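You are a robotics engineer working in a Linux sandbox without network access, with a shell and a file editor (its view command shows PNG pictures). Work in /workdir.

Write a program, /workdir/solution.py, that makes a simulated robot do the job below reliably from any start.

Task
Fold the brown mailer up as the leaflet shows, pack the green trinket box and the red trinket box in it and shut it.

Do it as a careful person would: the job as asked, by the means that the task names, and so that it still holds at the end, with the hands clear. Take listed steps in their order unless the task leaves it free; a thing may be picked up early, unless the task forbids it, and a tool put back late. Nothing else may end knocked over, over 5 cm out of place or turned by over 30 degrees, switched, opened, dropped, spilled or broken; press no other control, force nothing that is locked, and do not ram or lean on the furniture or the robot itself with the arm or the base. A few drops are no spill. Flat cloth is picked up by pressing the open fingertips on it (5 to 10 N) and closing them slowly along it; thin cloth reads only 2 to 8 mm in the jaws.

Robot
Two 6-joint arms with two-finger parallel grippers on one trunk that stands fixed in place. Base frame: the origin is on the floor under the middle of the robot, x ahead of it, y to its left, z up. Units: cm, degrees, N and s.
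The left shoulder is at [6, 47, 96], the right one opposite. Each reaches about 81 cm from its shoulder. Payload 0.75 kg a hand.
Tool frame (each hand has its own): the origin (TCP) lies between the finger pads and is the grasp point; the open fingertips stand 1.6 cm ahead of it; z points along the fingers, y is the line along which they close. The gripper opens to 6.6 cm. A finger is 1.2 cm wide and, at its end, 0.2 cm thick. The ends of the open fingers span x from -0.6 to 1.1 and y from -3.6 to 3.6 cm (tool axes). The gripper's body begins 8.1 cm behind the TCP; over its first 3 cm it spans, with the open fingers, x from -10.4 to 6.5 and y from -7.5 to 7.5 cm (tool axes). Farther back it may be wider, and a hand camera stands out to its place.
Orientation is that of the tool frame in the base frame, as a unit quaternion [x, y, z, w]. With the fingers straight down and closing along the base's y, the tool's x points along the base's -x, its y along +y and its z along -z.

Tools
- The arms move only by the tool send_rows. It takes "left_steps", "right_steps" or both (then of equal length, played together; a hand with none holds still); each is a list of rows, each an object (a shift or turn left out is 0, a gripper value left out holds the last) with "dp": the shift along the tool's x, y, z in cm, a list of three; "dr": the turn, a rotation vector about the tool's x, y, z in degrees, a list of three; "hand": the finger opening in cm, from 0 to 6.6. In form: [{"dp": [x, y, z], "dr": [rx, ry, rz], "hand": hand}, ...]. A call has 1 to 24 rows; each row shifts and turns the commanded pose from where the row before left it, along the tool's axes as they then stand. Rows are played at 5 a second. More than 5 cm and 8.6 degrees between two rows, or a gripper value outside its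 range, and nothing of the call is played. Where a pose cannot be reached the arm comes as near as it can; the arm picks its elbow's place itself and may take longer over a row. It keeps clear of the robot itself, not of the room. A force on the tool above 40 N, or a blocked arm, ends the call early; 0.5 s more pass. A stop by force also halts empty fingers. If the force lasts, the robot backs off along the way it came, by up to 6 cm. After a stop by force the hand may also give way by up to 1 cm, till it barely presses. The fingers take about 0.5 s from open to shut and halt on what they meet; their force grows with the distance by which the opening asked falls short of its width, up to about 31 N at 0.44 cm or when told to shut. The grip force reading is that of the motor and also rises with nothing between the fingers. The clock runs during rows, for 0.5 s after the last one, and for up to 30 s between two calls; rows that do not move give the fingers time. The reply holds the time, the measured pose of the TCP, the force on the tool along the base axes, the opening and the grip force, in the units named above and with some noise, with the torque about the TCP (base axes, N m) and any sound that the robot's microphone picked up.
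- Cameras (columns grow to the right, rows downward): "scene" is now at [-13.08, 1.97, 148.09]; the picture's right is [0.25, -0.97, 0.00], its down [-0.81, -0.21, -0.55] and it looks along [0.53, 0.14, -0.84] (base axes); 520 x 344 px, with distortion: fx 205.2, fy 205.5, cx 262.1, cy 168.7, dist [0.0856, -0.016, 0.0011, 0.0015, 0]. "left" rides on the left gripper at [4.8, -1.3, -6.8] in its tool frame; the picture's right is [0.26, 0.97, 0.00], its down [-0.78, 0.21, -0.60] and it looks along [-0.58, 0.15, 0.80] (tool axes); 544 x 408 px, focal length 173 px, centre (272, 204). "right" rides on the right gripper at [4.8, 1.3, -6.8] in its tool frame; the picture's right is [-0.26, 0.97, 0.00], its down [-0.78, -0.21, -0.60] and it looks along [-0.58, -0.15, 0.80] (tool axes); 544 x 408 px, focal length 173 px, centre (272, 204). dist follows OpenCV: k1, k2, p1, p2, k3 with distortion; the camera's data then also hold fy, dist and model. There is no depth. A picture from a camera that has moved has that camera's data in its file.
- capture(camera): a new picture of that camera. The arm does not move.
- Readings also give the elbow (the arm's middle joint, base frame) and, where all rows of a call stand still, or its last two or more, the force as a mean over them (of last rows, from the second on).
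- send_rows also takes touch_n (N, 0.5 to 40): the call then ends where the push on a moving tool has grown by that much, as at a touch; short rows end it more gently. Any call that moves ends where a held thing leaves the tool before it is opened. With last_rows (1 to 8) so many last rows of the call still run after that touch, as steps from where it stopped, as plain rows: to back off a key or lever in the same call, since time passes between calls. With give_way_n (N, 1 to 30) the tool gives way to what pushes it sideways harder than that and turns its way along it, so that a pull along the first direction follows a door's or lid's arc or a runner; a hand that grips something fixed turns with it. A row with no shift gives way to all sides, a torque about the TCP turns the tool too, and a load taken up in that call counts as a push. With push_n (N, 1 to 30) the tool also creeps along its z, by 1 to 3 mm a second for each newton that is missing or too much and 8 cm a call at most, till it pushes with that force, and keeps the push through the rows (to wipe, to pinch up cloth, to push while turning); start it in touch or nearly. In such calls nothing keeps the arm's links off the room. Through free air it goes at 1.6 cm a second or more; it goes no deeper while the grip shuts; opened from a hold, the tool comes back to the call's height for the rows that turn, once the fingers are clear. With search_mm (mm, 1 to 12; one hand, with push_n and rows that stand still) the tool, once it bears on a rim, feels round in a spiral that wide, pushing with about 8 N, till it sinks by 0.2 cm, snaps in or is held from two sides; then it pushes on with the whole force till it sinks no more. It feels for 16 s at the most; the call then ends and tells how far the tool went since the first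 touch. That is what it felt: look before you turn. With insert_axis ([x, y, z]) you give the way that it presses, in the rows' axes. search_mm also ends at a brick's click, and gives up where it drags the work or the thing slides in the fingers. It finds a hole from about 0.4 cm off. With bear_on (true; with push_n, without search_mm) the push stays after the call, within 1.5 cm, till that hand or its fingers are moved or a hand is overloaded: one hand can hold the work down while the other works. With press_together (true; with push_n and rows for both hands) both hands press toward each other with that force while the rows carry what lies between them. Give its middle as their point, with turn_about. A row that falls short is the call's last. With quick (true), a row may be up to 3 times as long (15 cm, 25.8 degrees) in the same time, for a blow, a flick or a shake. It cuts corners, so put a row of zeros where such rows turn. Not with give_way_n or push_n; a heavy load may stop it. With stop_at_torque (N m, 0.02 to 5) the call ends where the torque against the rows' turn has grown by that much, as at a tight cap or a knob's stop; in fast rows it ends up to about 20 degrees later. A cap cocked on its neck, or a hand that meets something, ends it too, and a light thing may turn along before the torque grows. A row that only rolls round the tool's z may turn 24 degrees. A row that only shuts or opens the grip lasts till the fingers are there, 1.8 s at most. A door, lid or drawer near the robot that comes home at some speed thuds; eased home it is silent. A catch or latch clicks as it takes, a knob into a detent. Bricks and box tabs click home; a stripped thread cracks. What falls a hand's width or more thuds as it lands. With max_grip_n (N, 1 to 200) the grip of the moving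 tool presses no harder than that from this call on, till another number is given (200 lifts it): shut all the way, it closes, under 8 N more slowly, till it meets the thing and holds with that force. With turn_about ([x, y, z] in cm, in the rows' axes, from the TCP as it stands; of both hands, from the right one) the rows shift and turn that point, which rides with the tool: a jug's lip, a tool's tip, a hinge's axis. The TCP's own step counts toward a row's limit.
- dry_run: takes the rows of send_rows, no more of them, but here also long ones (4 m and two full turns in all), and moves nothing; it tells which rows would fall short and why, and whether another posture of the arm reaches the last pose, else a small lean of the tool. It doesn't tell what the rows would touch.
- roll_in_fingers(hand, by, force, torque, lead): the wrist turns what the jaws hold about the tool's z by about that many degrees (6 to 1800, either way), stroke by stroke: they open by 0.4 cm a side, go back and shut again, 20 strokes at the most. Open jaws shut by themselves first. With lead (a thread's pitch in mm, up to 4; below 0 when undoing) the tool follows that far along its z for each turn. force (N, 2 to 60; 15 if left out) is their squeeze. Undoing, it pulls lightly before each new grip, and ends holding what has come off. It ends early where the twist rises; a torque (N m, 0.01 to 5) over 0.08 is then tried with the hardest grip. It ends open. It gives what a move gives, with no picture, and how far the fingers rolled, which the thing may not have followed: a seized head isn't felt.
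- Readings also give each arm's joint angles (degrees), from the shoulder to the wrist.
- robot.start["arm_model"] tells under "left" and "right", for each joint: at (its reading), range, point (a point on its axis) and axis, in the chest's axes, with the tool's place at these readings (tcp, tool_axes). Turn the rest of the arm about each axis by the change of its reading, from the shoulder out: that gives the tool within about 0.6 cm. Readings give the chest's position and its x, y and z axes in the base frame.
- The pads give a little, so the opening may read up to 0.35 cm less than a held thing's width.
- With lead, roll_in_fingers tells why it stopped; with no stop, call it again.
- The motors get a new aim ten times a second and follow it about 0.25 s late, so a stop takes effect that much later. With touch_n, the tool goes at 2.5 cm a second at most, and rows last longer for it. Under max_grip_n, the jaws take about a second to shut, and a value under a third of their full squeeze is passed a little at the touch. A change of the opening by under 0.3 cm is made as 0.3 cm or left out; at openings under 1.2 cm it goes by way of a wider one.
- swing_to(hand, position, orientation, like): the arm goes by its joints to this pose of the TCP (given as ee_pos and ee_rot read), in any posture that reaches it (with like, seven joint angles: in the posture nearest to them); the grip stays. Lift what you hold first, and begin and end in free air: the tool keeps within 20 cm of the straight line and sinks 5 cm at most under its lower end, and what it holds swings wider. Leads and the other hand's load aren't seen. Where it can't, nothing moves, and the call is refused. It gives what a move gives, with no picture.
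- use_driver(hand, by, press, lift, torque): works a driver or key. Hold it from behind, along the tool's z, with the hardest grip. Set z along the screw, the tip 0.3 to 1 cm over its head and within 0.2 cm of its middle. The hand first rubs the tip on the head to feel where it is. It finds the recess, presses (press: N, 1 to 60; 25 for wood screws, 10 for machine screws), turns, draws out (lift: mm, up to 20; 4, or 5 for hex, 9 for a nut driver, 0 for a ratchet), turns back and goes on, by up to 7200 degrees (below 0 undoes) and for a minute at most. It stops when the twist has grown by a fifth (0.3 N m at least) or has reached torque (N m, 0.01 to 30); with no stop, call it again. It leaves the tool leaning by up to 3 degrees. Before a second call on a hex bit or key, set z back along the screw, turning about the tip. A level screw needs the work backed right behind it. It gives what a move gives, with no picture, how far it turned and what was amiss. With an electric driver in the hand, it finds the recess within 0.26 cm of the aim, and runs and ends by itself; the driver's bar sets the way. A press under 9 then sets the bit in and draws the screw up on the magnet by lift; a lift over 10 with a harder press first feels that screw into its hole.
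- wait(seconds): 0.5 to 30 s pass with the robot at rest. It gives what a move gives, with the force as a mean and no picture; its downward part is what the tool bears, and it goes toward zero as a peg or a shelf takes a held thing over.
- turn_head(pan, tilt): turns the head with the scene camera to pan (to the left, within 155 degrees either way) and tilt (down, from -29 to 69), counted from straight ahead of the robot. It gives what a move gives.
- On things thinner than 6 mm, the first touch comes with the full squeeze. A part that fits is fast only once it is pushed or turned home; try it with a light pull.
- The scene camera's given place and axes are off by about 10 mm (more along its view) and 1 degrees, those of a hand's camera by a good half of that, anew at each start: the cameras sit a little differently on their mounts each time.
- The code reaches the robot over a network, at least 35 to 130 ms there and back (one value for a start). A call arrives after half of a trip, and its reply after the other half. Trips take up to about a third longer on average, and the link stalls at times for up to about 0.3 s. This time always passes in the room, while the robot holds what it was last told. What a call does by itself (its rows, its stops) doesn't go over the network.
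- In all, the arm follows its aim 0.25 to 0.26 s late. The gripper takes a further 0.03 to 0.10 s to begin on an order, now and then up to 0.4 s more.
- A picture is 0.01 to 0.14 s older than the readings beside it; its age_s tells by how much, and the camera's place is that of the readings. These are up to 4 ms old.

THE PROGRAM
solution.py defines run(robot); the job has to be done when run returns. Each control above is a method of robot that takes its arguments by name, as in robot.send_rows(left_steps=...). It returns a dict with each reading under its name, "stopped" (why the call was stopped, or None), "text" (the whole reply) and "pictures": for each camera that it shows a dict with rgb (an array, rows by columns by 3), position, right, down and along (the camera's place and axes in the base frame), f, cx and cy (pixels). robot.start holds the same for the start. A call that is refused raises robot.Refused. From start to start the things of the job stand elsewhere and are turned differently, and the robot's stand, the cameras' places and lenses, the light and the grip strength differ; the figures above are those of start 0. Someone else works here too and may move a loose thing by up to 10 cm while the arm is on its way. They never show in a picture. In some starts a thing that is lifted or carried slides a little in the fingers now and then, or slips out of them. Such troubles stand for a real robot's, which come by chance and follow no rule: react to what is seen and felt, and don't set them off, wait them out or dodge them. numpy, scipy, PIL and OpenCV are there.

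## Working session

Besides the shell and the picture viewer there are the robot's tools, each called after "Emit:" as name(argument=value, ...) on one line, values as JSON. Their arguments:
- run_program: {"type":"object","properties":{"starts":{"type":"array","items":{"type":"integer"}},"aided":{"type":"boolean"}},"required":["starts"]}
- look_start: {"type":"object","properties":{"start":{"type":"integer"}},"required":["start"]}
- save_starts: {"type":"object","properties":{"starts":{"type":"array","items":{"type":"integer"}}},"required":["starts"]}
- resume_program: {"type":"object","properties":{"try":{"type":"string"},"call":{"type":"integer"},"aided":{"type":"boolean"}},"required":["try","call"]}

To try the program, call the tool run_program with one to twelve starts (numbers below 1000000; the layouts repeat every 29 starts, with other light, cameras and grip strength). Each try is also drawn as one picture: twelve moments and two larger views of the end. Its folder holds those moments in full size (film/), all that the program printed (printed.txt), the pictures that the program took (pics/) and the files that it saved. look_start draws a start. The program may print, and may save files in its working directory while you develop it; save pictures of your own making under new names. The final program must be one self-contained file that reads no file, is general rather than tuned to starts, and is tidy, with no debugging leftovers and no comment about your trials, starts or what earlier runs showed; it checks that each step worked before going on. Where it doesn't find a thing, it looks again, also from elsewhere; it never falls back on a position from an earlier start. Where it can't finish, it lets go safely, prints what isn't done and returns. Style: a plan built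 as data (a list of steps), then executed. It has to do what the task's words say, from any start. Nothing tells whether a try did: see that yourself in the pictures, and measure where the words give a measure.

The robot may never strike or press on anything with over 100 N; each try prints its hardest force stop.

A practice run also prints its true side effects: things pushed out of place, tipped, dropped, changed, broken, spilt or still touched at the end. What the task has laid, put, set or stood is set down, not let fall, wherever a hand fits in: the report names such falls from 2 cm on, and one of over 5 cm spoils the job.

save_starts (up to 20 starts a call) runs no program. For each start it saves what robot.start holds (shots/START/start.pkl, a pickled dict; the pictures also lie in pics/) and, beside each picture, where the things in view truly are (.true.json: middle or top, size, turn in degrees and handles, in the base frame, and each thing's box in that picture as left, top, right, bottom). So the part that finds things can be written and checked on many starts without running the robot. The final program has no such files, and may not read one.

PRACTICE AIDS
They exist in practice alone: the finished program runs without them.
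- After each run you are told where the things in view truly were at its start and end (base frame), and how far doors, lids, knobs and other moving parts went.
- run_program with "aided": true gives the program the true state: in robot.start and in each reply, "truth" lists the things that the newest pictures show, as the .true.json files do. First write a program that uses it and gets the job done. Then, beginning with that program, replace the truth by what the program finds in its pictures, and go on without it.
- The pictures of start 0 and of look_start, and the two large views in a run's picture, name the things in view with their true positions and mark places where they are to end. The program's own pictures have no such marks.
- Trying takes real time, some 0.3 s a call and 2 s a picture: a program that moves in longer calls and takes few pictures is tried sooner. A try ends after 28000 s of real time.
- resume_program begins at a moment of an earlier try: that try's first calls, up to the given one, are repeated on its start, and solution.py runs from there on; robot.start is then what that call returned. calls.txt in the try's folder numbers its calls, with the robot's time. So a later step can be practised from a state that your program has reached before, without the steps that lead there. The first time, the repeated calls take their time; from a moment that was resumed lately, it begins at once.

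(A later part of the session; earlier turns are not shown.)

```bash
cd /workdir/dev; cat base.py kin.py model.py arm.py
```

```text
import functools
import math
import numpy as np
import cv2
from scipy.spatial.distance import cdist
from scipy.spatial.transform import Rotation as Rot

def unit(v):
    v = np.asarray(v, float); return v / np.linalg.norm(v)
def frame(z, y=None, x=None):
    z = unit(z)
    if y is not None:
        y = unit(np.asarray(y, float) - z * np.dot(y, z)); x = np.cross(y, z)
    else:
        x = unit(np.asarray(x, float) - z * np.dot(x, z)); y = np.cross(z, x)
    return np.column_stack([x, y, z])
def rv(R): return np.degrees(cv2.Rodrigues(np.ascontiguousarray(R))[0].ravel()) if 0 < np.trace(R) < 2.999 else Rot.from_matrix(R).as_rotvec(degrees=True)
def rot(v): return cv2.Rodrigues(np.radians(np.asarray(v, float)))[0]
def Rz(a): return rot([0, 0, a])
def ortho(M):
    u, _, vt = np.linalg.svd(M); return u @ vt
def sind(a): return math.sin(math.radians(a))
def cosd(a): return math.cos(math.radians(a))
UP = np.array([0, 0, 1.0])
CAM_R = {'left': ortho(np.array([[0.26, 0.97, 0], [-0.78, 0.21, -0.6], [-0.58, 0.15, 0.8]]).T),
         'right': ortho(np.array([[-0.26, 0.97, 0], [-0.78, -0.21, -0.6], [-0.58, -0.15, 0.8]]).T)}
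CAM_P = {'left': np.array([4.8, -1.3, -6.8]), 'right': np.array([4.8, 1.3, -6.8])}
SH = {'left': np.array([6, 47, 96.]), 'right': np.array([6, -47, 96.])}

SIGN = {'left': -1.0, 'right': 1.0}
R_TOOL = np.array([[0, 0, 1.], [0, 1, 0], [-1, 0, 0]])
UPPER, BEND, FORE, HAND = 30.594, 11.31, 30.0, 19.97
def _r(ax, a):
    c, s = math.cos(math.radians(a)), math.sin(math.radians(a))
    if ax == 0: return np.array([[1, 0, 0], [0, c, -s], [0, s, c]])
    if ax == 1: return np.array([[c, 0, s], [0, 1, 0], [-s, 0, c]])
    return np.array([[c, -s, 0], [s, c, 0], [0, 0, 1]])
def chain(h, q):
    s = SIGN[h]; A = _r(2, s * q[0]); B = A @ _r(1, q[1] + BEND); C = A @ _r(1, q[1] + q[2] - 90)
    D = C @ _r(0, s * q[3]); E = D @ _r(1, q[4]); F = E @ _r(0, s * q[5])
    el = SH[h] + UPPER * B[:, 2]; wr = el + FORE * C[:, 0]; p = wr + HAND * E[:, 0]
    axes = np.array([s * A[:, 2], A[:, 1], A[:, 1], s * C[:, 0], D[:, 1], s * E[:, 0]])
    return p, F @ R_TOOL, axes, np.array([SH[h], SH[h], el, wr, wr, wr])
def ik(h, p, R):
    s = SIGN[h]; w = np.asarray(p) - HAND * R[:, 2] - SH[h]; r = math.hypot(w[0], w[1]); d = math.hypot(r, w[2])
    c = (d * d - UPPER ** 2 - FORE ** 2) / (2 * UPPER * FORE)
    if abs(c) > 1: return None
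    e = math.acos(c); a = math.atan2(r, w[2]) - math.atan2(FORE * math.sin(e), UPPER + FORE * math.cos(e))
    head = math.degrees(math.atan2(w[1], w[0])); q1 = math.degrees(a) - BEND; q2 = math.degrees(e) + BEND
    W = (_r(2, head) @ _r(1, q1 + q2 - 90)).T @ R @ R_TOOL.T
    return np.array([s * head, q1, q2, s * math.degrees(math.atan2(W[1, 0], -W[2, 0])), math.degrees(math.acos(max(-1, min(1, W[0, 0])))), s * math.degrees(math.atan2(W[0, 1], W[0, 2]))])
def joints(rep, h):
    j = rep[h + '_joint angles']; return np.array(j[:2] + j[3:], float)

TABLE_Z, THICK = 74.0, 0.28
def _arc(cx, cy, r, a0, a1, n):
    return [(cx + r * math.cos(a), cy + r * math.sin(a)) for a in np.radians(np.linspace(a0, a1, n))]
def _sym(half):
    return half + [(-x, y) for x, y in half[::-1]]
def _panels():
    P = {'floor': (None, None, None, _sym([(8.33, -5.65), (8.33, 5.65)])),
         'F': ('floor', (0, -5.65), (-1, 0), _sym(_arc(0, -10.97, 1.0, 80, 0, 4) + [(8.05, -10.97), (8.05, -5.65)])),
         'B': ('floor', (0, 5.65), (1, 0), _sym([(8.05, 5.65), (8.05, 10.94)])),
         'L': ('B', (0, 10.94), (1, 0), _sym([(7.22, 10.94), (7.22, 21.91)])),
         'T': ('L', (0, 21.91), (1, 0), _sym([(6.72, 21.91)] + _arc(4.85, 24.83, 1.87, 0, 90, 5)))}
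    ear = [(8.0, 5.98), (12.9, 5.98), (13.35, 6.4), (13.35, 9.2), (10.8, 10.6), (8.0, 10.75)]
    tab = [(19.57, 1.9), (19.9, 2.05), (19.9, 3.8), (19.57, 3.95), (19.57, 5.08), (14.3, 5.35)]
    for side, s in (('l', -1), ('r', 1)):
        for name, parent, x, poly in (
                ('fe', 'F', 8.0, [(x, -y) for x, y in ear[::-1]]), ('be', 'B', 8.0, ear),
                ('o', 'floor', 8.33, [(8.33, -5.65), (9.0, -5.8), (13.63, -5.8), (13.63, 5.8), (9.0, 5.8), (8.33, 5.65)]),
                ('t', side + 'o', 13.63, [(13.63, -5.35), (14.3, -5.35), (14.3, 5.35), (13.63, 5.35)]),
                ('i', side + 't', 14.3, [(x, -y) for x, y in tab[::-1]] + tab),
                ('w', 'L', 7.2, [(7.2, 11.2), (8.3, 11.65), (9.5, 12.6), (10.5, 14.0), (11.6, 15.9), (11.6, 19.85), (7.2, 21.3)])):
            P[side + name] = (parent, (s * x, 0), (0, -s), [(s * u, v) for u, v in poly][::s])
    return P
PANELS = _panels()
NAMES = list(PANELS)
IDX = {n: i for i, n in enumerate(NAMES)}
SLOTS = [[(sx * x, sy * y) for x, y in ((7.47, 1.8), (7.47, 4.2), (7.95, 4.2), (7.95, 1.8))][::sx * sy] for sx in (1, -1) for sy in (1, -1)]
LINEAGE = np.zeros((len(NAMES), len(NAMES)), bool)
for _n in NAMES[1:]:
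    LINEAGE[IDX[_n]] = LINEAGE[IDX[PANELS[_n][0]]]; LINEAGE[IDX[_n], IDX[_n]] = True
def _rim(step=0.45):
    pts, out, owner = [], [], []
    for k, poly in [(IDX[n], PANELS[n][3]) for n in NAMES] + [(0, s) for s in SLOTS]:
        for a, b in zip(np.array(poly), np.roll(poly, -1, 0)):
            L = np.linalg.norm(b - a); n = int(L / step)
            for i in range(n if L > 0.5 else 0):
                pts.append(a + (b - a) * (i + 0.5) / n); out.append([(b - a)[1] / L, -(b - a)[0] / L]); owner.append(k)
    pts, out, n = np.array(pts), np.array(out), len(pts)
    face = np.repeat([1.0, -1.0], n)
    return np.c_[np.tile(pts, (2, 1)), face * THICK / 2], np.c_[np.tile(out, (2, 1)), 0 * face], face, np.tile(owner, 2)
RIM, RIM_OUT, RIM_FACE, RIM_OWNER = _rim()
LABELS = np.full((840, 840), -1, np.int16)
for _k, _poly in [(IDX[n], PANELS[n][3]) for n in NAMES] + [(-1, s) for s in SLOTS]:
    cv2.fillPoly(LABELS, [np.round((np.array(_poly) + [21, 13]) * 20 * 16).astype(np.int32)], _k, shift=4)

class Mailer:
    """Place of the floor panel and the angle of each crease (0 is flat)."""
    def __init__(s, pos, R, ang=None):
        s.pos = np.array(pos, float); s.R = np.array(R, float); s.ang = np.zeros(len(NAMES)) if ang is None else np.array(ang, float)
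    def copy(s, **ang):
        m = Mailer(s.pos, s.R, s.ang)
        for n, a in ang.items(): m[n] = a
        return m
    def __getitem__(s, n): return s.ang[IDX[n]]
    def __setitem__(s, n, a): s.ang[IDX[n]] = a
    @property
    def yaw(s): return math.degrees(math.atan2(s.R[1, 0], s.R[0, 0]))
    def frames(s):
        n = len(NAMES); R = np.zeros((n, 3, 3)); t = np.zeros((n, 3)); ax = np.zeros((n, 3)); pv = np.zeros((n, 3))
        R[0], t[0] = s.R, s.pos
        for k in range(1, n):
            parent, p, a, _ = PANELS[NAMES[k]]; j = IDX[parent]; p = np.array([*p, 0.0]); a = np.array([*a, 0.0])
            R[k] = R[j] @ (_r(0, a[0] * s.ang[k]) if a[0] else _r(1, a[1] * s.ang[k]))
            pv[k] = R[j] @ p + t[j]; t[k] = pv[k] - R[k] @ p; ax[k] = R[j] @ a
        return R, t, ax, pv
    def at(s, name, x, y, z=0.0):
        R, t, _, _ = s.frames(); return R[IDX[name]] @ [x, y, z] + t[IDX[name]]
    def __str__(s):
        return ' '.join('%s=%.0f' % (n, s[n]) for n in NAMES[1:] if abs(s[n]) > 1.5) + ' | %s %.1f' % (s.pos, s.yaw)

def cast(frames, eye, rays):
    """Depth and number of the first panel that each ray meets."""
    R, t = frames[:2]; o = np.einsum('kji,kj->ki', R, eye - t); d = np.einsum('kji,nj->kni', R, rays)
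    z = -o[:, None, 2] / np.where(abs(d[..., 2]) < 1e-9, 1e-9, d[..., 2])
    u = np.clip((o[:, None, :2] + d[..., :2] * z[..., None] + [21, 13]) * 20 + 0.5, 0, 839).astype(int)
    z = np.where((LABELS[u[..., 1], u[..., 0]] == np.arange(len(R))[:, None]) & (z > 0), z, np.inf)
    return z.min(0), z.argmin(0)

TIP = np.array([0.38, 0, 1.51])
STIFF = np.radians([75, 275, 235, 52, 190, 25])
class Trouble(Exception):
    pass
def jacobian(h, q, point=None):
    p, R, ax, pt = chain(h, q); p = p + R @ TIP if point is None else point
    return np.vstack([np.cross(ax, p - pt).T * math.pi / 180, ax.T])

def wrench(force=None, at=(0, 0, 0), moment=0.0):
    """Force and moment about the point between the fingertips, for a force that acts that far from it."""
    force = np.zeros(3) if force is None else np.asarray(force, float)
    return force if len(force) == 6 else np.r_[force, np.cross(at, force) + moment]

class Arm:
    """One arm. Its poses are true poses of the point between the fingertips."""
    def __init__(s, h):
        s.h = h; s.zero = np.zeros(6); s.base = np.zeros(3); s.tip = TIP.copy(); s.cam_p = CAM_P[h]; s.cam_R = CAM_R[h]
        s.band = np.array([0.2, 0.6, 0.25, 0.17, 0.12, 0.24]); s.sag = np.zeros(6); s.side = np.zeros(6); s.load = np.zeros(3)
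    def read(s, rep):
        s.raw = np.array(rep[s.h + '_ee_pos'], float), Rot.from_quat(rep[s.h + '_ee_rot']).as_matrix()
        j = joints(rep, s.h); q = ik(s.h, *s.raw); s.q = j if q is None or abs(q - j).max() > 1 else q
        s.opening = rep[s.h + '_opening']; s.force = np.array(rep[s.h + '_ft_force'], float); s.moment = 100 * np.array(rep[s.h + '_moment'], float)
    def pose(s, q=None):
        p, R = chain(s.h, (s.q if q is None else q) + s.zero)[:2]; return p + R @ s.tip + s.base, R
    def solve(s, p, R):
        q = ik(s.h, np.asarray(p) - R @ s.tip - s.base, R); return None if q is None else q - s.zero
    def camera(s, q=None):
        p, R = s.pose(q); return p + R @ (s.cam_p - TIP), R @ s.cam_R
    def give(s, q, load):
        return jacobian(s.h, q).T @ (load * np.repeat([180 / math.pi, 1], 3)) / 100 / STIFF
    def aims(s, path, loads):
        """Joint commands that make up for sag and friction and press with the given loads."""
        out, side, last = [], s.side.copy(), s.goal
        for q, load in zip(path, loads):
            push, before = s.give(q, wrench(load)), s.give(last, wrench(s.load))
            side = np.clip(side + (q - last + push - before) / 0.15, -1, 1); last, s.load = q, wrench(load)
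            out.append(q + push + s.sag + s.band * side)
        s.side, s.goal = side, last
        return out

class Rig:
    """The robot, seen as two calibrated arms."""
    def __init__(s, robot):
        s.robot = robot; s.left, s.right = s.arms = Arm('left'), Arm('right'); s.take(robot.start)
        for a in s.arms: s.sync(a)
    def other(s, a): return s.arms[a is s.left]
    def take(s, rep, tag=''):
        if 'left_ee_pos' in rep:
            s.last = rep
            for a in s.arms: a.read(rep)
        record(s, rep, tag)
        return rep
    def sync(s, a):
        a.cmd, a.goal, a.side, a.load = a.raw, a.q.copy(), np.zeros(6), np.zeros(3)
    def swing(s, a, q):
        p, R = chain(a.h, q)[:2]
        s.take(s.robot.swing_to(hand=a.h, position=p.tolist(), orientation=Rot.from_matrix(R).as_quat().tolist(), like=[q[0], q[1], 0, *q[2:]]))
        s.sync(a); a.cmd, a.goal = (p, R), np.array(q, float)
    def play(s, plans, **options):
        """plans: {arm: [(joints, opening or None, load)]}, one entry for each row."""
        n = max(len(p) for p in plans.values())
        plans = {a: p + [(p[-1][0], None, p[-1][2])] * (n - len(p)) for a, p in plans.items()}
        aims = {a: [chain(a.h, q)[:2] for q in a.aims([r[0] for r in p], [r[2] for r in p])] for a, p in plans.items()}
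        script = []
        for i in range(n):
            gaps = {a: (aims[a][i][0] - a.cmd[0], rv(aims[a][i][1] @ a.cmd[1].T)) for a in plans}
            parts = math.ceil(max(max(np.linalg.norm(d) / 4.9, np.linalg.norm(w) / 8.4, 0.1) for d, w in gaps.values()))
            for _ in range(parts):
                script.append({})
                for a, (d, w) in gaps.items():
                    pos, R = a.cmd; a.cmd = pos + d / parts, rot(w / parts) @ R
                    script[-1][a] = row = {'dp': (R.T @ d / parts).tolist(), 'dr': (R.T @ w / parts).tolist()}
                    if plans[a][i][1] is not None: row['hand'] = float(np.clip(plans[a][i][1], 0, 6.6))
            for a in plans: a.cmd = aims[a][i]
        for i in range(0, len(script), 24):
            steps = {a.h + '_steps': [row[a] for row in script[i:i + 24]] for a in plans}
            rep = s.take(s.robot.send_rows(**steps, **options))
            short = [a for a in plans if any(k.startswith(a.h + ' hand out of reach') for k in rep)]
            if rep['stopped'] or short:
                log('STOP', rep['stopped'], [v for k, v in rep.items() if 'out of reach' in k])
                for a in s.arms if rep['stopped'] else short: s.sync(a)
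                return False
        return True
    def rows(s, a, marks, speed=3.5, turn=6.0, straight=True):
        """Rows through the marks (position, axes[, opening[, load]]), straight or by the joints."""
        out, q0, load0 = [], a.goal, wrench(a.load)
        for mark in marks:
            p, R, opening, load = (*mark, None, None)[:4]; load = wrench(load)
            q1 = a.solve(p, R); p0, R0 = a.pose(q0); w = rv(R @ R0.T)
            if q1 is None: raise Trouble('a pose is out of reach')
            if straight:
                n = max(1, math.ceil(max(np.linalg.norm(p - p0) / speed, np.linalg.norm(w) / turn, np.linalg.norm((load - load0)[:3]) / 4) - 1e-6))
                path = [a.solve(p0 + (p - p0) * t, rot(w * t) @ R0) for t in np.arange(1, n + 1) / n]
                if any(q is None for q in path): raise Trouble('a path is out of reach')
            else:
                path = s.blend(a, q0, q1, speed, turn); n = len(path)
            out += [(q, opening if i == 0 else None, load0 + (load - load0) * (i + 1) / n) for i, q in enumerate(path)]
            q0, load0 = q1, load
        return out
    def blend(s, a, q0, q1, speed=3.5, turn=6.0):
        poses = [a.pose(q0 + (q1 - q0) * t) for t in np.linspace(0, 1, 9)]
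        n = max(1, math.ceil(8 * max(max(np.linalg.norm(u[0] - v[0]) / speed, np.linalg.norm(rv(u[1].T @ v[1])) / turn) for u, v in zip(poses, poses[1:]))))
        return [q0 + (q1 - q0) * (i + 1) / n for i in range(n)]
    def move(s, a, marks, speed=3.5, turn=6.0, straight=True, **options):
        return s.play({a: s.rows(a, marks, speed, turn, straight)}, **options)
    def settle(s, a, tol=0.1, tries=4):
        """In free air: bring the tool to its goal, and learn how the arm sags here."""
        for _ in range(tries):
            miss = a.goal - a.q; off = jacobian(a.h, a.q) @ miss
            if np.linalg.norm(off[:3]) < tol and np.linalg.norm(off[3:]) < 1.0: return
            back = miss * a.side < 0
            a.sag = a.sag + miss * np.where(back, 0.5, 1.0)
            a.side = np.where(abs(miss) > 0.08, np.sign(miss), a.side)
            s.play({a: [(a.goal, None, np.zeros(3))]})
    def grip(s, a, opening, **options):
        return s.play({a: [(a.goal, opening, a.load), (a.goal, None, a.load)]}, **options)
    def picture(s, name, tag=''):
        return s.take(s.robot.capture(camera=name), tag)['pictures'][name]
    def view(s, a, pic=None, sure=(0.12, 0.25), tag=''):
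        v = View(pic or s.picture(a.h, tag), *a.camera()); v.info = np.diag(1 / np.repeat(sure, 3) ** 2); v.arm = a; v.q = a.q.copy()
        v.hidden = finger_mask(a, v, a.opening); v.classify()
        return v

def finger_pixels(h, mount, X, view):
    x = (X - CAM_P[h] - mount[:3]) @ (rot(mount[3:]) @ CAM_R[h]); return view.c + view.f * x[..., :2] / x[..., 2:]
def finger_edges(h, mount, opening, view):
    U, N = [], []
    for side in (1, -1):
        P = (FINGER + [0, opening / 2, 0]) * [1, side, 1]
        for i, t in ((0, np.linspace(0.06, 0.94, 14)), (2, np.linspace(0.25, 0.75, 5)), (3, np.linspace(0.06, 0.94, 18))):
            u = finger_pixels(h, mount, P[i] + (P[i + 1] - P[i]) * t[:, None], view); d = unit(u[-1] - u[0])
            U.append(u); N.append(np.tile(np.array([-d[1], d[0]]) * side, (len(t), 1)))
    return np.vstack(U), np.vstack(N)
def finger_mask(a, view, opening):
    mask = np.zeros(view.rgb.shape[:2], np.uint8)
    body = np.vstack([FINGER, [[1.5, 0.3, -1.5], [2.3, 0.5, -3.2], [2.3, 2.2, -3.2], [-1.9, 2.2, -4.4], [-1.9, 0.6, -4.4], [2.4, 0.6, -5.8], [2.4, 2.2, -5.8]]])
    for side in (1, -1):
        x = ((body + [0, opening / 2, 0]) * [1, side, 1] - a.cam_p) @ a.cam_R; u = view.c + view.f * x[:, :2] / np.maximum(x[:, 2:], 0.4)
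        for part in (u[:6], u[[0, 4, 5, 6, 7, 8, 9, 10, 11]]): cv2.fillConvexPoly(mask, cv2.convexHull(np.round(part).astype(np.int32)), 1)
    return cv2.dilate(mask, np.ones((3, 3), np.uint8))
def find_mount(a, shots):
    """Where the camera sits on the hand, from the fingers' outline. shots: [(opening, view)]."""
    view = shots[0][1]; groups = {}
    for opening, v in shots: groups.setdefault(round(opening), []).append((opening, v.rgb))
    images = [(np.mean([o for o, _ in g]), np.max([im for _, im in g], 0).astype(np.float32).mean(-1)) for g in groups.values()]
    mount, rng = np.zeros(6), np.random.default_rng(0); sd = np.array([0.55, 0.55, 0.6, 0.45, 0.45, 0.45])
    for width, spread, count in ((5, 1.0, 700), (3, 0.3, 250), (1.5, 0.1, 200)):
        soft = [(o, cv2.GaussianBlur(np.log(g + 10), (0, 0), width * 0.7)) for o, g in images]
        def score(x):
            edges = [(g, *finger_edges(a.h, x, o, view)) for o, g in soft]
            return sum(np.clip(sample(g, U + N * width) - sample(g, U - N * width), -1, 1).sum() for g, U, N in edges)
        best = score(mount)
        for i in range(count):
            x = rng.normal(size=6) * sd * spread if spread == 1 and i < 400 else mount + rng.normal(size=6) * sd * spread * 0.3
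            if score(x) > best: best, mount = score(x), x
    for reach in (7, 5, 3, 3):
        found, t = [], np.arange(-reach, reach + 0.01, 0.25)
        for o, g in images:
            U, N = finger_edges(a.h, mount, o, view); line = sample(cv2.GaussianBlur(g, (0, 0), 0.6), U[:, None] + N[:, None] * t[:, None])
            d = line[:, 4:] - line[:, :-4]; top = d.max(1, keepdims=True)
            w = np.maximum(d - 0.6 * top, 0) * (abs(np.arange(d.shape[1]) - d.argmax(1)[:, None]) < 6)
            found.append((o, U + N * ((w * t[2:-2]).sum(1) / (w.sum(1) + 1e-9))[:, None], N, ramp(top[:, 0], 5, 20)))
        miss = lambda x: np.concatenate([((finger_edges(a.h, x, o, view)[0] - T) * N).sum(1) * w for o, T, N, w in found] + [0.3 * x / sd])
        for _ in range(3):
            r = miss(mount); J = np.array([(miss(mount + 1e-3 * e) - r) * 1e3 for e in np.eye(6)]).T
            w = 1 / (1 + (r * 5 / reach) ** 2); w[-6:] = 1; mount = mount - np.linalg.solve(J.T @ (J * w[:, None]), J.T @ (w * r))
    a.cam_p, a.cam_R = CAM_P[a.h] + mount[:3], rot(mount[3:]) @ CAM_R[a.h]
    log('mount', a.h, mount, np.median(abs(r)))
    return np.median(abs(r)) < 0.6

def calibrate(rig, m, views):
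    """Joint offsets of both arms and the flat blank's place, from views of it."""
    n = 12; sd = np.r_[5.0, 5, 10, np.tile([2.0, 1.2, 1.5, 3.5, 3, 2.5] + [0.1] * 3 + [0.06] * 3, 2)]; x = np.zeros(3 + 2 * n); m0 = m.copy()
    def apply(x):
        for a, y in zip(rig.arms, x[3:].reshape(2, n)): a.zero, a.base, a.tip = y[:6], y[6:9], TIP + y[9:]
        return Mailer(m0.pos + [x[0], x[1], 0], Rz(x[2]) @ m0.R)
    for reaches, sure in (((36, 26, 18, 12, 8, 5, 3), (1.5, 4.0)), ((14, 9, 6, 4, 3), (0.7, 1.5)), ((5, 3, 3), (0.7, 1.5))):
        seen = []
        for v in views:
            v.eye0, v.axes0 = v.eye, v.axes = v.arm.camera(v.q); v.info = np.diag(1 / np.repeat(sure, 3) ** 2)
            C = fit(m, [v], {}, reaches, (1e-3, 1e-3), (1e-3, 1e-3), False)[1][-6:, -6:]
            if v.support > 30: seen.append((v, (v.eye - m.pos) @ m.R, m.R.T @ v.axes, np.linalg.cholesky(np.linalg.inv(4 * C + np.diag(np.repeat([0.05, 0.1], 3) ** 2))).T))
        def miss(x):
            mm = apply(x); out = []
            for v, eye, axes, W in seen:
                e, A = v.arm.camera(v.q); out.append(W @ np.r_[e - mm.pos - mm.R @ eye, rv(A @ (mm.R @ axes).T)])
            return np.array(out).reshape(-1, 6)
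        for it in range(8):
            r = miss(x); J = np.array([(miss(x + 1e-2 * e) - r).ravel() * 100 for e in np.eye(len(x))]).T
            size = np.linalg.norm(r, axis=1); w = np.repeat(1 / (1 + (size / max(3.0, 1.5 * np.median(size))) ** 2) ** 2, 6)
            x = x - np.linalg.solve(J.T @ (J * w[:, None]) + np.diag(1 / sd ** 2), J.T @ (w * r.ravel()) + x / sd ** 2)
        m = apply(x); log('cal', size.round(1), [int(v.support) for v in views])
    log('cal', m, x[3:15], x[15:])
    return m, [sum(v.arm is a and e < 5 for (v, *_), e in zip(seen, size)) for a in rig.arms]
```

```bash
cd /workdir/dev; cat plan.py fold.py nip.py push.py
```

```text
LIMITS = np.array([[-170, 170], [-100, 68], [10, 170], [-168, 168], [14, 122], [-168, 168]])
def _skin():
    g = np.mgrid[-20:20:0.9, -11:27:0.9].reshape(2, -1).T; k = LABELS[((g[:, 1] + 13) * 20).astype(int), ((g[:, 0] + 21) * 20).astype(int)]
    half = len(RIM) // 2
    return np.vstack([np.c_[g, 0 * k][k >= 0], RIM[:half] * [1, 1, 0]]), np.r_[k[k >= 0], RIM_OWNER[:half]]
SKIN, SKIN_OWNER = _skin()
def skin(m):
    R, t = m.frames()[:2]; return np.einsum('nij,nj->ni', R[SKIN_OWNER], SKIN) + t[SKIN_OWNER]
BODY = np.array([[0.2, 0, -9.5, 2.8, 7.6, 1.5], [-2.3, 0, -12.6, 8.5, 3.2, 3.0], [5.1, 0, -8.0, 1.7, 3.0, 1.6], [0, 0, -18, 3.3, 3.8, 7.0]])
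BODY_POINTS = np.vstack([b[:3] + b[3:] * np.stack(np.meshgrid(*[np.linspace(-1, 1, int(h / 1.6) + 2) for h in b[3:]]), -1).reshape(-1, 3) for b in BODY])
@functools.lru_cache(None)
def finger_points(opening, step=0.25):
    s = np.r_[np.arange(-0.1, 3, step), np.arange(3, 8.2, 2 * step)]; x = np.minimum(0.5 + 0.36 * s, 2.8)
    return np.vstack([np.c_[a * x, b * (opening / 2 + y), -s] for a in (1, -1) for b in (1, -1) for y in (0.095 * s, np.minimum(0.22 + 0.43 * s, 2.5))])
def hand_gaps(X, opening):
    """Distances of points (in the tool's axes, from between the fingertips) to the fingers and to the hand's body."""
    x, u, s = abs(X[:, 0]), abs(X[:, 1]) - opening / 2, -X[:, 2]; big = np.maximum
    finger = big(big(big(0.095 * s - u, (u - 0.22 - 0.43 * s) * 0.92), big(u - 2.5, (x - 0.5 - 0.36 * s) * 0.94)), big(big(x - 2.8, -0.1 - s), s - 8.2))
    return finger, functools.reduce(np.minimum, [box_gap(X - b[:3], b[3:]) for b in BODY])
def box_gap(X, half):
    d = abs(X) - half; return np.maximum(np.maximum(d[:, 0], d[:, 1]), d[:, 2])
def bulk(a, q, opening):
    """Points of the fingers, the hand's body and the forearm's middle line."""
    p, R, _, pt = chain(a.h, q + a.zero); p = p + R @ a.tip + a.base
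    return p + finger_points(round(opening, 1), 0.5) @ R.T, p + BODY_POINTS @ R.T, pt[2] + (pt[3] - pt[2]) * np.linspace(0, 1, 13)[:, None], p, R
def sweep(a, poses):
    """The room that an arm takes up in several postures (joints, opening), thinned out."""
    parts = [bulk(a, q, o) for q, o in poses]; thin = lambda X, size: X[np.unique(np.round(X / size), axis=0, return_index=True)[1]]
    return thin(np.vstack([x for b in parts for x in b[:2]]), 1.2), thin(np.vstack([b[2] for b in parts]), 2.0)

class World:
    """What the arms have to keep clear of: the mailer, and other things as boxes (centre, axes, half size)."""
    def __init__(s, m):
        s.m = m; s.things = {'platform': (np.array([0, 0, 74.0]), np.eye(3), np.array([18.8, 70, 9.3]))}
    def gaps(s, a, q, opening, cloud, touch, other):
        fingers, body, arm, p, R = bulk(a, q, opening)
        def near(X):
            X = (X - p) @ R; ok = box_gap(X - [-2, 0, -12], np.array([12.5, 11.5, 15])) < 0; return ok, hand_gaps(X[ok], opening)
        yield min(body[:, 2].min() - TABLE_Z - 1.2, 9 if 'table' in touch else fingers[:, 2].min() - TABLE_Z - 0.2)
        if other:
            f, b = near(other[0])[1]; yield min(b.min(initial=9) - 2.2, f.min(initial=9) - 1.2)
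            yield min(np.min(hand_gaps((other[1] - p) @ R, opening)) - 6.0, cdist(np.vstack(other), arm[4::2]).min() - 6.0)
        ok, (f, b) = near(cloud[0]); allowed = np.array([n in touch for n in NAMES])
        yield min(b.min(initial=9) - 0.9, f[~allowed[cloud[1][ok]]].min(initial=9) - 0.4)
        for name, (c, A, half) in s.things.items():
            yield min(box_gap((body - c) @ A, half).min() - 1.0, box_gap((arm - c) @ A, half).min() - 5.0,
                      9 if name in touch else box_gap((fingers - c) @ A, half).min() - 0.6)
    def room(s, a, q, opening, cloud, touch=(), other=None, least=-np.inf):
        """By how much the arm is clearer than it has to be. touch: what the fingers may meet."""
        room = 9.0
        for gap in s.gaps(a, q, opening, cloud, touch, other):
            room = min(room, gap)
            if room < least: break
        return room

class Mark:
    """A pose on a stroke, with the mailer's shape there and what the fingers may touch."""
    def __init__(s, p, R, opening, m, touch=(), load=None):
        s.p, s.R, s.opening, s.m, s.touch, s.load = p, R, opening, m, touch, np.zeros(3) if load is None else load
    def __iter__(s): return iter((s.p, s.R, s.opening, s.load))
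def cloud_of(m):
    if isinstance(m, tuple): return m
    key = (m.pos.tobytes(), m.R.tobytes(), m.ang.tobytes())
    if getattr(m, 'key', None) != key: m.key, m.cloud = key, (skin(m), SKIN_OWNER)
    return m.cloud
def joined(shapes):
    X, k = map(np.concatenate, zip(*map(cloud_of, shapes))); ix = np.unique(np.c_[np.round(X / 0.6), k], axis=0, return_index=True)[1]
    return X[ix], k[ix]
def strain(q):
    """How awkward a posture is: stretched, near a joint's stop or near the wrist's dead point."""
    return (max(0, 45 - q[2]) / 20) ** 2 + (max(0, 30 - q[4]) / 14) ** 2 + (max(0, q[1] - 58) / 9) ** 2 + (max(0, abs(q[5]) - 130) / 50) ** 2 + (max(0, q[2] - 140) / 15) ** 2
def postures(a, marks):
    out = []
    for k in marks:
        q = a.solve(k.p, k.R)
        if q is None or (q < LIMITS[:, 0]).any() or (q > LIMITS[:, 1]).any() or (out and abs(q - out[-1]).max() > 100): return None
        out.append(q)
    return out
def tightness(gap): return 2.5 * max(0, 1 - gap) ** 2
def best_strokes(world, options, other=None, count=1, least=-0.25, limit=np.inf):
    """The cheapest clear strokes. options: (cost, arm, function that gives the marks or None[, the strain already counted])."""
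    found = []
    for cost, a, make, *known in sorted(options, key=lambda o: o[0]):
        bar = found[count - 1][0] if len(found) >= count else limit
        if cost >= bar: break
        marks = make(); qs = marks and postures(a, marks)
        if not qs: continue
        cost += max(map(strain, qs)) - (known[0] if known else 0); gap = 1.0
        for k, q in list(zip(marks, qs))[::-1]:
            if gap < least or cost + tightness(gap) >= bar: break
            gap = min(gap, world.room(a, q, k.opening, cloud_of(k.m), k.touch, other, least))
        if gap >= least and cost + tightness(gap) < bar: found = sorted(found + [(cost + tightness(gap), a, marks, gap)], key=lambda o: o[0])
    return found
@functools.lru_cache(None)
def attitudes(leans=(0, 12, 24, 36, 48), turn=30):
    return [(lean, rot(lean * np.array([cosd(az), sind(az), 0])) @ np.diag([-1.0, 1, -1]) @ Rz(spin))
            for lean in leans for az in range(0, 360 if lean else 1, 30) for spin in range(0, 360, turn)]
def reach_cost(a, p, R):
    q = a.solve(p, R); return np.inf if q is None or (q < LIMITS[:, 0] - 6).any() or (q > LIMITS[:, 1] + 6).any() else strain(q)

def raised(a, q, height, radius=99.0):
    """The posture with the fingertips at least that high, and the wrist no farther out than radius."""
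    p, R = a.pose(q); p = p + max(0, TABLE_Z + height - p[2]) * UP; w = p - R[:, 2] * (HAND + 1.5) - SH[a.h]
    r = math.hypot(*w[:2]); p[:2] -= w[:2] / r * max(0, r - min(radius, math.sqrt(max(58.5 ** 2 - w[2] ** 2, 100))))
    up = a.solve(p, R)
    return q if up is None or abs(up - q).max() > 110 or (up < LIMITS[:, 0] - 4).any() or (up > LIMITS[:, 1] + 3).any() else up
def route(world, a, q1, opening, other):
    """Postures that lead from the arm's goal to q1 through free air."""
    cloud = cloud_of(world.m); q0 = a.goal; wide = max(opening, a.opening); best = (-np.inf, None)
    room = lambda q: min(world.room(a, q, o, cloud, (), other) for o in {round(opening, 1), round(a.opening, 1)})
    ends = [(a.pose(q)[0], room(q)) for q in (q0, q1)]
    for h0, h1, radius in [(0, 0, 99)] + [(h, k, r) for r in (99, 40, 28) for h, k in ((10, 10), (17, 17), (26, 0), (0, 26), (26, 26), (32, 32))]:
        via = [q0, raised(a, q0, h0), raised(a, q0, h0, radius), raised(a, q1, h1, radius), raised(a, q1, h1), q1]; worst = np.inf
        for u, v in zip(via, via[1:]):
            n = int(abs((v - u) * [1, 1, 0.9, 0.4, 0.45, 0.25]).max() / 1.6)
            for t in np.arange(1, n + 1) / max(n, 1):
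                q = u + (v - u) * t; p = a.pose(q)[0]
                need = min([1.5] + [g - 0.3 + 0.2 * np.linalg.norm(p - e) for e, g in ends]); worst = min(worst, room(q) - need)
                if worst < best[0]: break
        if worst > best[0]: best = worst, [v for u, v in zip(via, via[1:]) if abs(v - u).max() > 0.01]
        if worst >= 0: break
    if best[0] < -1.4: raise Trouble('no free way for the %s arm' % a.h)
    return best[1]
def travel(rig, world, a, q1, opening):
    b = rig.other(a); rows, q0 = [], a.goal
    for q in route(world, a, q1, opening, sweep(b, [(b.q, b.opening)])):
        rows += [(v, None, np.zeros(3)) for v in rig.blend(a, q0, q)]; q0 = q
    rows += [(q1, None, np.zeros(3))]; rows[len(rows) // 2] = (rows[len(rows) // 2][0], opening, np.zeros(3))
    if not rig.play({a: rows}): raise Trouble('the %s arm was stopped on its way' % a.h)

TOP = TABLE_Z + THICK
def lowest(R, opening):
    """The fingers' lowest point, from between the fingertips."""
    P = finger_points(opening) @ R.T; return P[P[:, 2].argmin()]
def hold_options(a, m, cloud, spots, panel='floor'):
    def make(p, R):
        p = p - lowest(R, 0)[2] * UP
        return [Mark(p + 2.5 * UP - 0.5 * R[:, 2], R, 0, m), Mark(p, R, 0, cloud, ('floor', panel, 'table'))]
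    for cost, x, y in spots:
        p = m.at(panel, x, y, THICK / 2)
        for lean, R in attitudes((14, 28, 42), 60):
            e = reach_cost(a, p, R)
            if e < 3: yield cost + (lean / 45) ** 2 + e, a, lambda p=p, R=R: make(p, R), e
def plan_pair(rig, world, options, spots, count=3):
    """A stroke for one hand and a place where the other one holds the mailer down meanwhile."""
    best, holds = None, {}
    strokes = [x for arm in rig.arms for x in best_strokes(world, [o for o in options if o[1] is arm], count=count, limit=8)]
    for cost, a, marks, gap in sorted(strokes, key=lambda x: x[0]):
        if best and cost + 0.2 > best[0]: break
        if a not in holds: holds[a] = list(hold_options(rig.other(a), world.m, joined([k.m for k in marks]), spots))
        hold = best_strokes(world, holds[a], sweep(a, [(a.solve(k.p, k.R), k.opening) for k in marks]), limit=best[0] - cost if best else 6)
        if hold: best = cost + hold[0][0], a, marks, hold[0][2], gap, hold[0][3]
    if best is None: raise Trouble('no room for both hands')
    log('plan', best[1].h, 'cost %.2f gaps %.2f %.2f' % (best[0], *best[4:]), 'z', best[2][1].R[:, 2] @ world.m.R, 'x', best[2][1].R[:, 0] @ world.m.R, 'hold', (best[3][1].p - world.m.pos) @ world.m.R, best[3][1].R[:, 2] @ world.m.R)
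    return best[1:4]
def go_to(rig, world, a, mark, tol=0.12):
    travel(rig, world, a, a.solve(mark.p, mark.R), mark.opening); rig.settle(a, tol)
def hold_down(rig, world, a, marks, force):
    go_to(rig, world, a, marks[0], 0.2); p, R = marks[1].p, marks[1].R
    rig.move(a, [(p + 0.7 * UP, R)], speed=0.8); rig.move(a, [(p, R, None, -force * UP)], speed=0.4)
def let_go(rig, a, marks):
    rig.move(a, [(marks[1].p + 0.2 * UP, marks[1].R), marks[0]], speed=1.0)

def hook_axes(d, forward, side, flip):
    """Tool axes for a finger whose inner face pushes along d."""
    e = np.cross(UP, d); return rot(side * d) @ rot(-forward * e) @ frame(-UP, y=d * flip)
def hook_point(R, d, opening):
    """The lowest point on the inner edge of that finger's tip, from between the fingertips."""
    y = -np.sign(R[:, 1] @ d) * opening / 2; P = np.array([[x, y, 0.1] for x in (-0.5, 0.5)]) @ R.T
    return np.r_[P.mean(0)[:2], lowest(R, opening)[2]]
def lift_options(rig, m, panel, edges, d, shapes, opening=4.4):
    """Strokes that raise a flat flap by its edge. shapes: (mailer, how far the tip reaches below the edge)."""
    def make(a, R, xy):
        off = hook_point(R, d, opening); e0 = m.at(panel, *xy); e0[2] = TABLE_Z; family = [n for n in NAMES if LINEAGE[IDX[panel], IDX[n]]] + ['table']
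        marks = [Mark(e0 - 0.6 * d + 2.2 * UP - off, R, opening, m), Mark(e0 - 0.5 * d - off, R, opening, m, family + ['floor'])]
        for s, deep in shapes:
            e = s.at(panel, *xy, -THICK / 2); along = unit(e - s.at(panel, *(np.array(xy) + m.R.T[:2] @ d), -THICK / 2))
            marks.append(Mark(e - deep * (along if along[2] > -R[2, 2] or along @ d > 0 else -R[:, 2]) - off, R, opening, s, family))
        return marks
    for a in rig.arms:
        for forward in (7, 15, 24):
            for side in (0, 12, -12, 24, -24, 34, -34):
                for flip in (1, -1):
                    R = hook_axes(d, forward, side, flip)
                    for cost, *xy in edges: yield cost + ((forward - 7) / 16) ** 2 + (side / 28) ** 2, a, lambda a=a, R=R, xy=xy: make(a, R, xy)
def drive(rig, a, p, R, load, along, tol=0.1, tries=7):
    """Bring the tool to p against a load, from behind, without overshooting."""
    aim = a.pose(a.goal)[0]
    for _ in range(tries):
        miss = p - a.pose()[0]
        if miss @ along < tol: return True
        aim = aim + miss * (0.75 if miss @ along > 0.35 else 1.0)
        if not rig.move(a, [(aim, R, None, load)], speed=0.6): return False
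        show(rig, a, WORLD[0].m, 'drive')
    return False
WORLD = []

def toe(R, d, opening):
    """The lowest point of the fingertip that is farther along d, from between the fingertips."""
    y = np.sign(R[:, 1] @ d); P = np.array([[x, y * (opening / 2 + t), 0.1] for x in (-0.55, 0.55) for t in (0, 0.2)]) @ R.T
    return np.r_[P[::2].mean(0)[:2], P[:, 2].min()]
def tilt_of(R, d): return math.degrees(math.atan2(-R[2, 1], R[:, 1] @ d) if R[:, 1] @ d > 0 else math.atan2(R[2, 1], -R[:, 1] @ d))
def on_toe(f, d, R, opening, force=0.0, moment=0.0, hand=None):
    off = toe(R, d, opening); return f - off, R, hand, wrench(-force * UP, off, moment * np.cross(UP, d))
def rock(rig, a, d, tilt, force, moment, keep=None):
    """Tilt the hand about its front fingertip, which stays pressed down. Ends early if the jaws shut to under keep."""
    e = np.cross(UP, d)
    for _ in range(6):
        p, R = a.pose(); left = tilt - tilt_of(R, d)
        if abs(left) < 1.2: break
        step = np.clip(left, -17, 17); n = math.ceil(abs(step) / 4.5); f = p + toe(R, d, a.opening); a.goal = a.q.copy()
        rig.move(a, [on_toe(f, d, rot(e * step * (i + 1) / n) @ R, a.opening, force, moment) for i in range(n)])
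        trace(rig, a, 'rock %.1f' % tilt_of(a.pose()[1], d))
        if keep is not None and a.opening < keep: return False
    return True
def stand(rig, a, f, d, R, opening, force):
    """Set both fingertips down, the front one at f, and share the force between them."""
    e = np.cross(UP, d); p = f - toe(R, d, opening); turn = -0.7
    rig.move(a, [(p + 0.7 * UP, R)], speed=0.8); rig.settle(a)
    for _ in range(5):
        rig.move(a, [(p - 0.1 * UP, rot(turn * e) @ R, None, -force * UP)], speed=0.3); lever = -(a.moment @ e) / force
        trace(rig, a, 'stand %.1f lever %.1f' % (tilt_of(a.pose()[1], d), lever))
        if -0.5 < lever < 2.0: break
        turn += np.clip(0.14 * (0.8 - lever), -0.7, 0.7) * (1.5 if abs(lever) > 2.5 else 1)

CREASE = {'F': 1.13, 'B': 1.13, 'L': 1.0, 'T': 0.94, 'e': 0.33, 'o': 0.79, 't': 0.75, 'i': 0.75, 'w': 0.7}
def set_by(angle): return max(0.0, 0.58 * (angle - 13))
def moment(name, angle, rest):
    """What it takes (N cm) to bend a crease to that angle from where it rests."""
    return CREASE[name[-1]] * max(0.0, angle - max(rest, set_by(angle) if angle > 13 else -90))
def bearing(s, panel, x, y, R, opening=0.0, finger=0):
    """Where the hand is when a finger bears on the panel's outer face at (x, y), and the way it pushes."""
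    A, t = (v[IDX[panel]] for v in s.frames()[:2]); p = A @ [x, y, 0] + t - R[:, 1] * finger * opening / 2
    P = finger_points(opening); P = (p + P[P[:, 1] * finger >= 0] @ R.T - t) @ A
    u = np.clip((P[:, :2] + [21, 13]) * 20, 0, 839).astype(int); on = LABELS[u[:, 1], u[:, 0]] == IDX[panel]
    return p - A[:, 2] * (P[on, 2].max(initial=0) + THICK / 2), A[:, 2]
def ear_options(rig, a, m, ear, end=172):
    sx, sy = (-1 if ear[0] == 'l' else 1), (-1 if ear[1] == 'f' else 1); rest = m[ear]
    angles = np.linspace(rest, end, math.ceil((end - rest) / 22) + 1); shapes = [m.copy(**{ear: t}) for t in angles]
    def make(R):
        marks = []
        for t, s in zip(angles, shapes):
            p, n = bearing(s, ear, sx * 11.8, sy * 8.2, R); marks.append(Mark(p, R, 0, s, (ear, PANELS[ear][0]), n * moment(ear, t, rest) / 3.8))
            if len(marks) == 1: marks = [Mark(p - n - 4 * R[:, 2], R, 0, m), Mark(p - n, R, 0, m)] + marks
        return marks
    for lean, R in attitudes((0, 15, 30, 45), 45):
        e = reach_cost(a, m.at(ear, sx * 8, sy * 8), R)
        if e < 3: yield (lean / 45) ** 2 + e, a, lambda R=R: make(R), e
def follow(rig, a, marks, speed=1.2, each=3):
    for i in range(0, len(marks), each):
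        rig.move(a, marks[i:i + each], speed=speed); trace(rig, a, 'follow', True)
```

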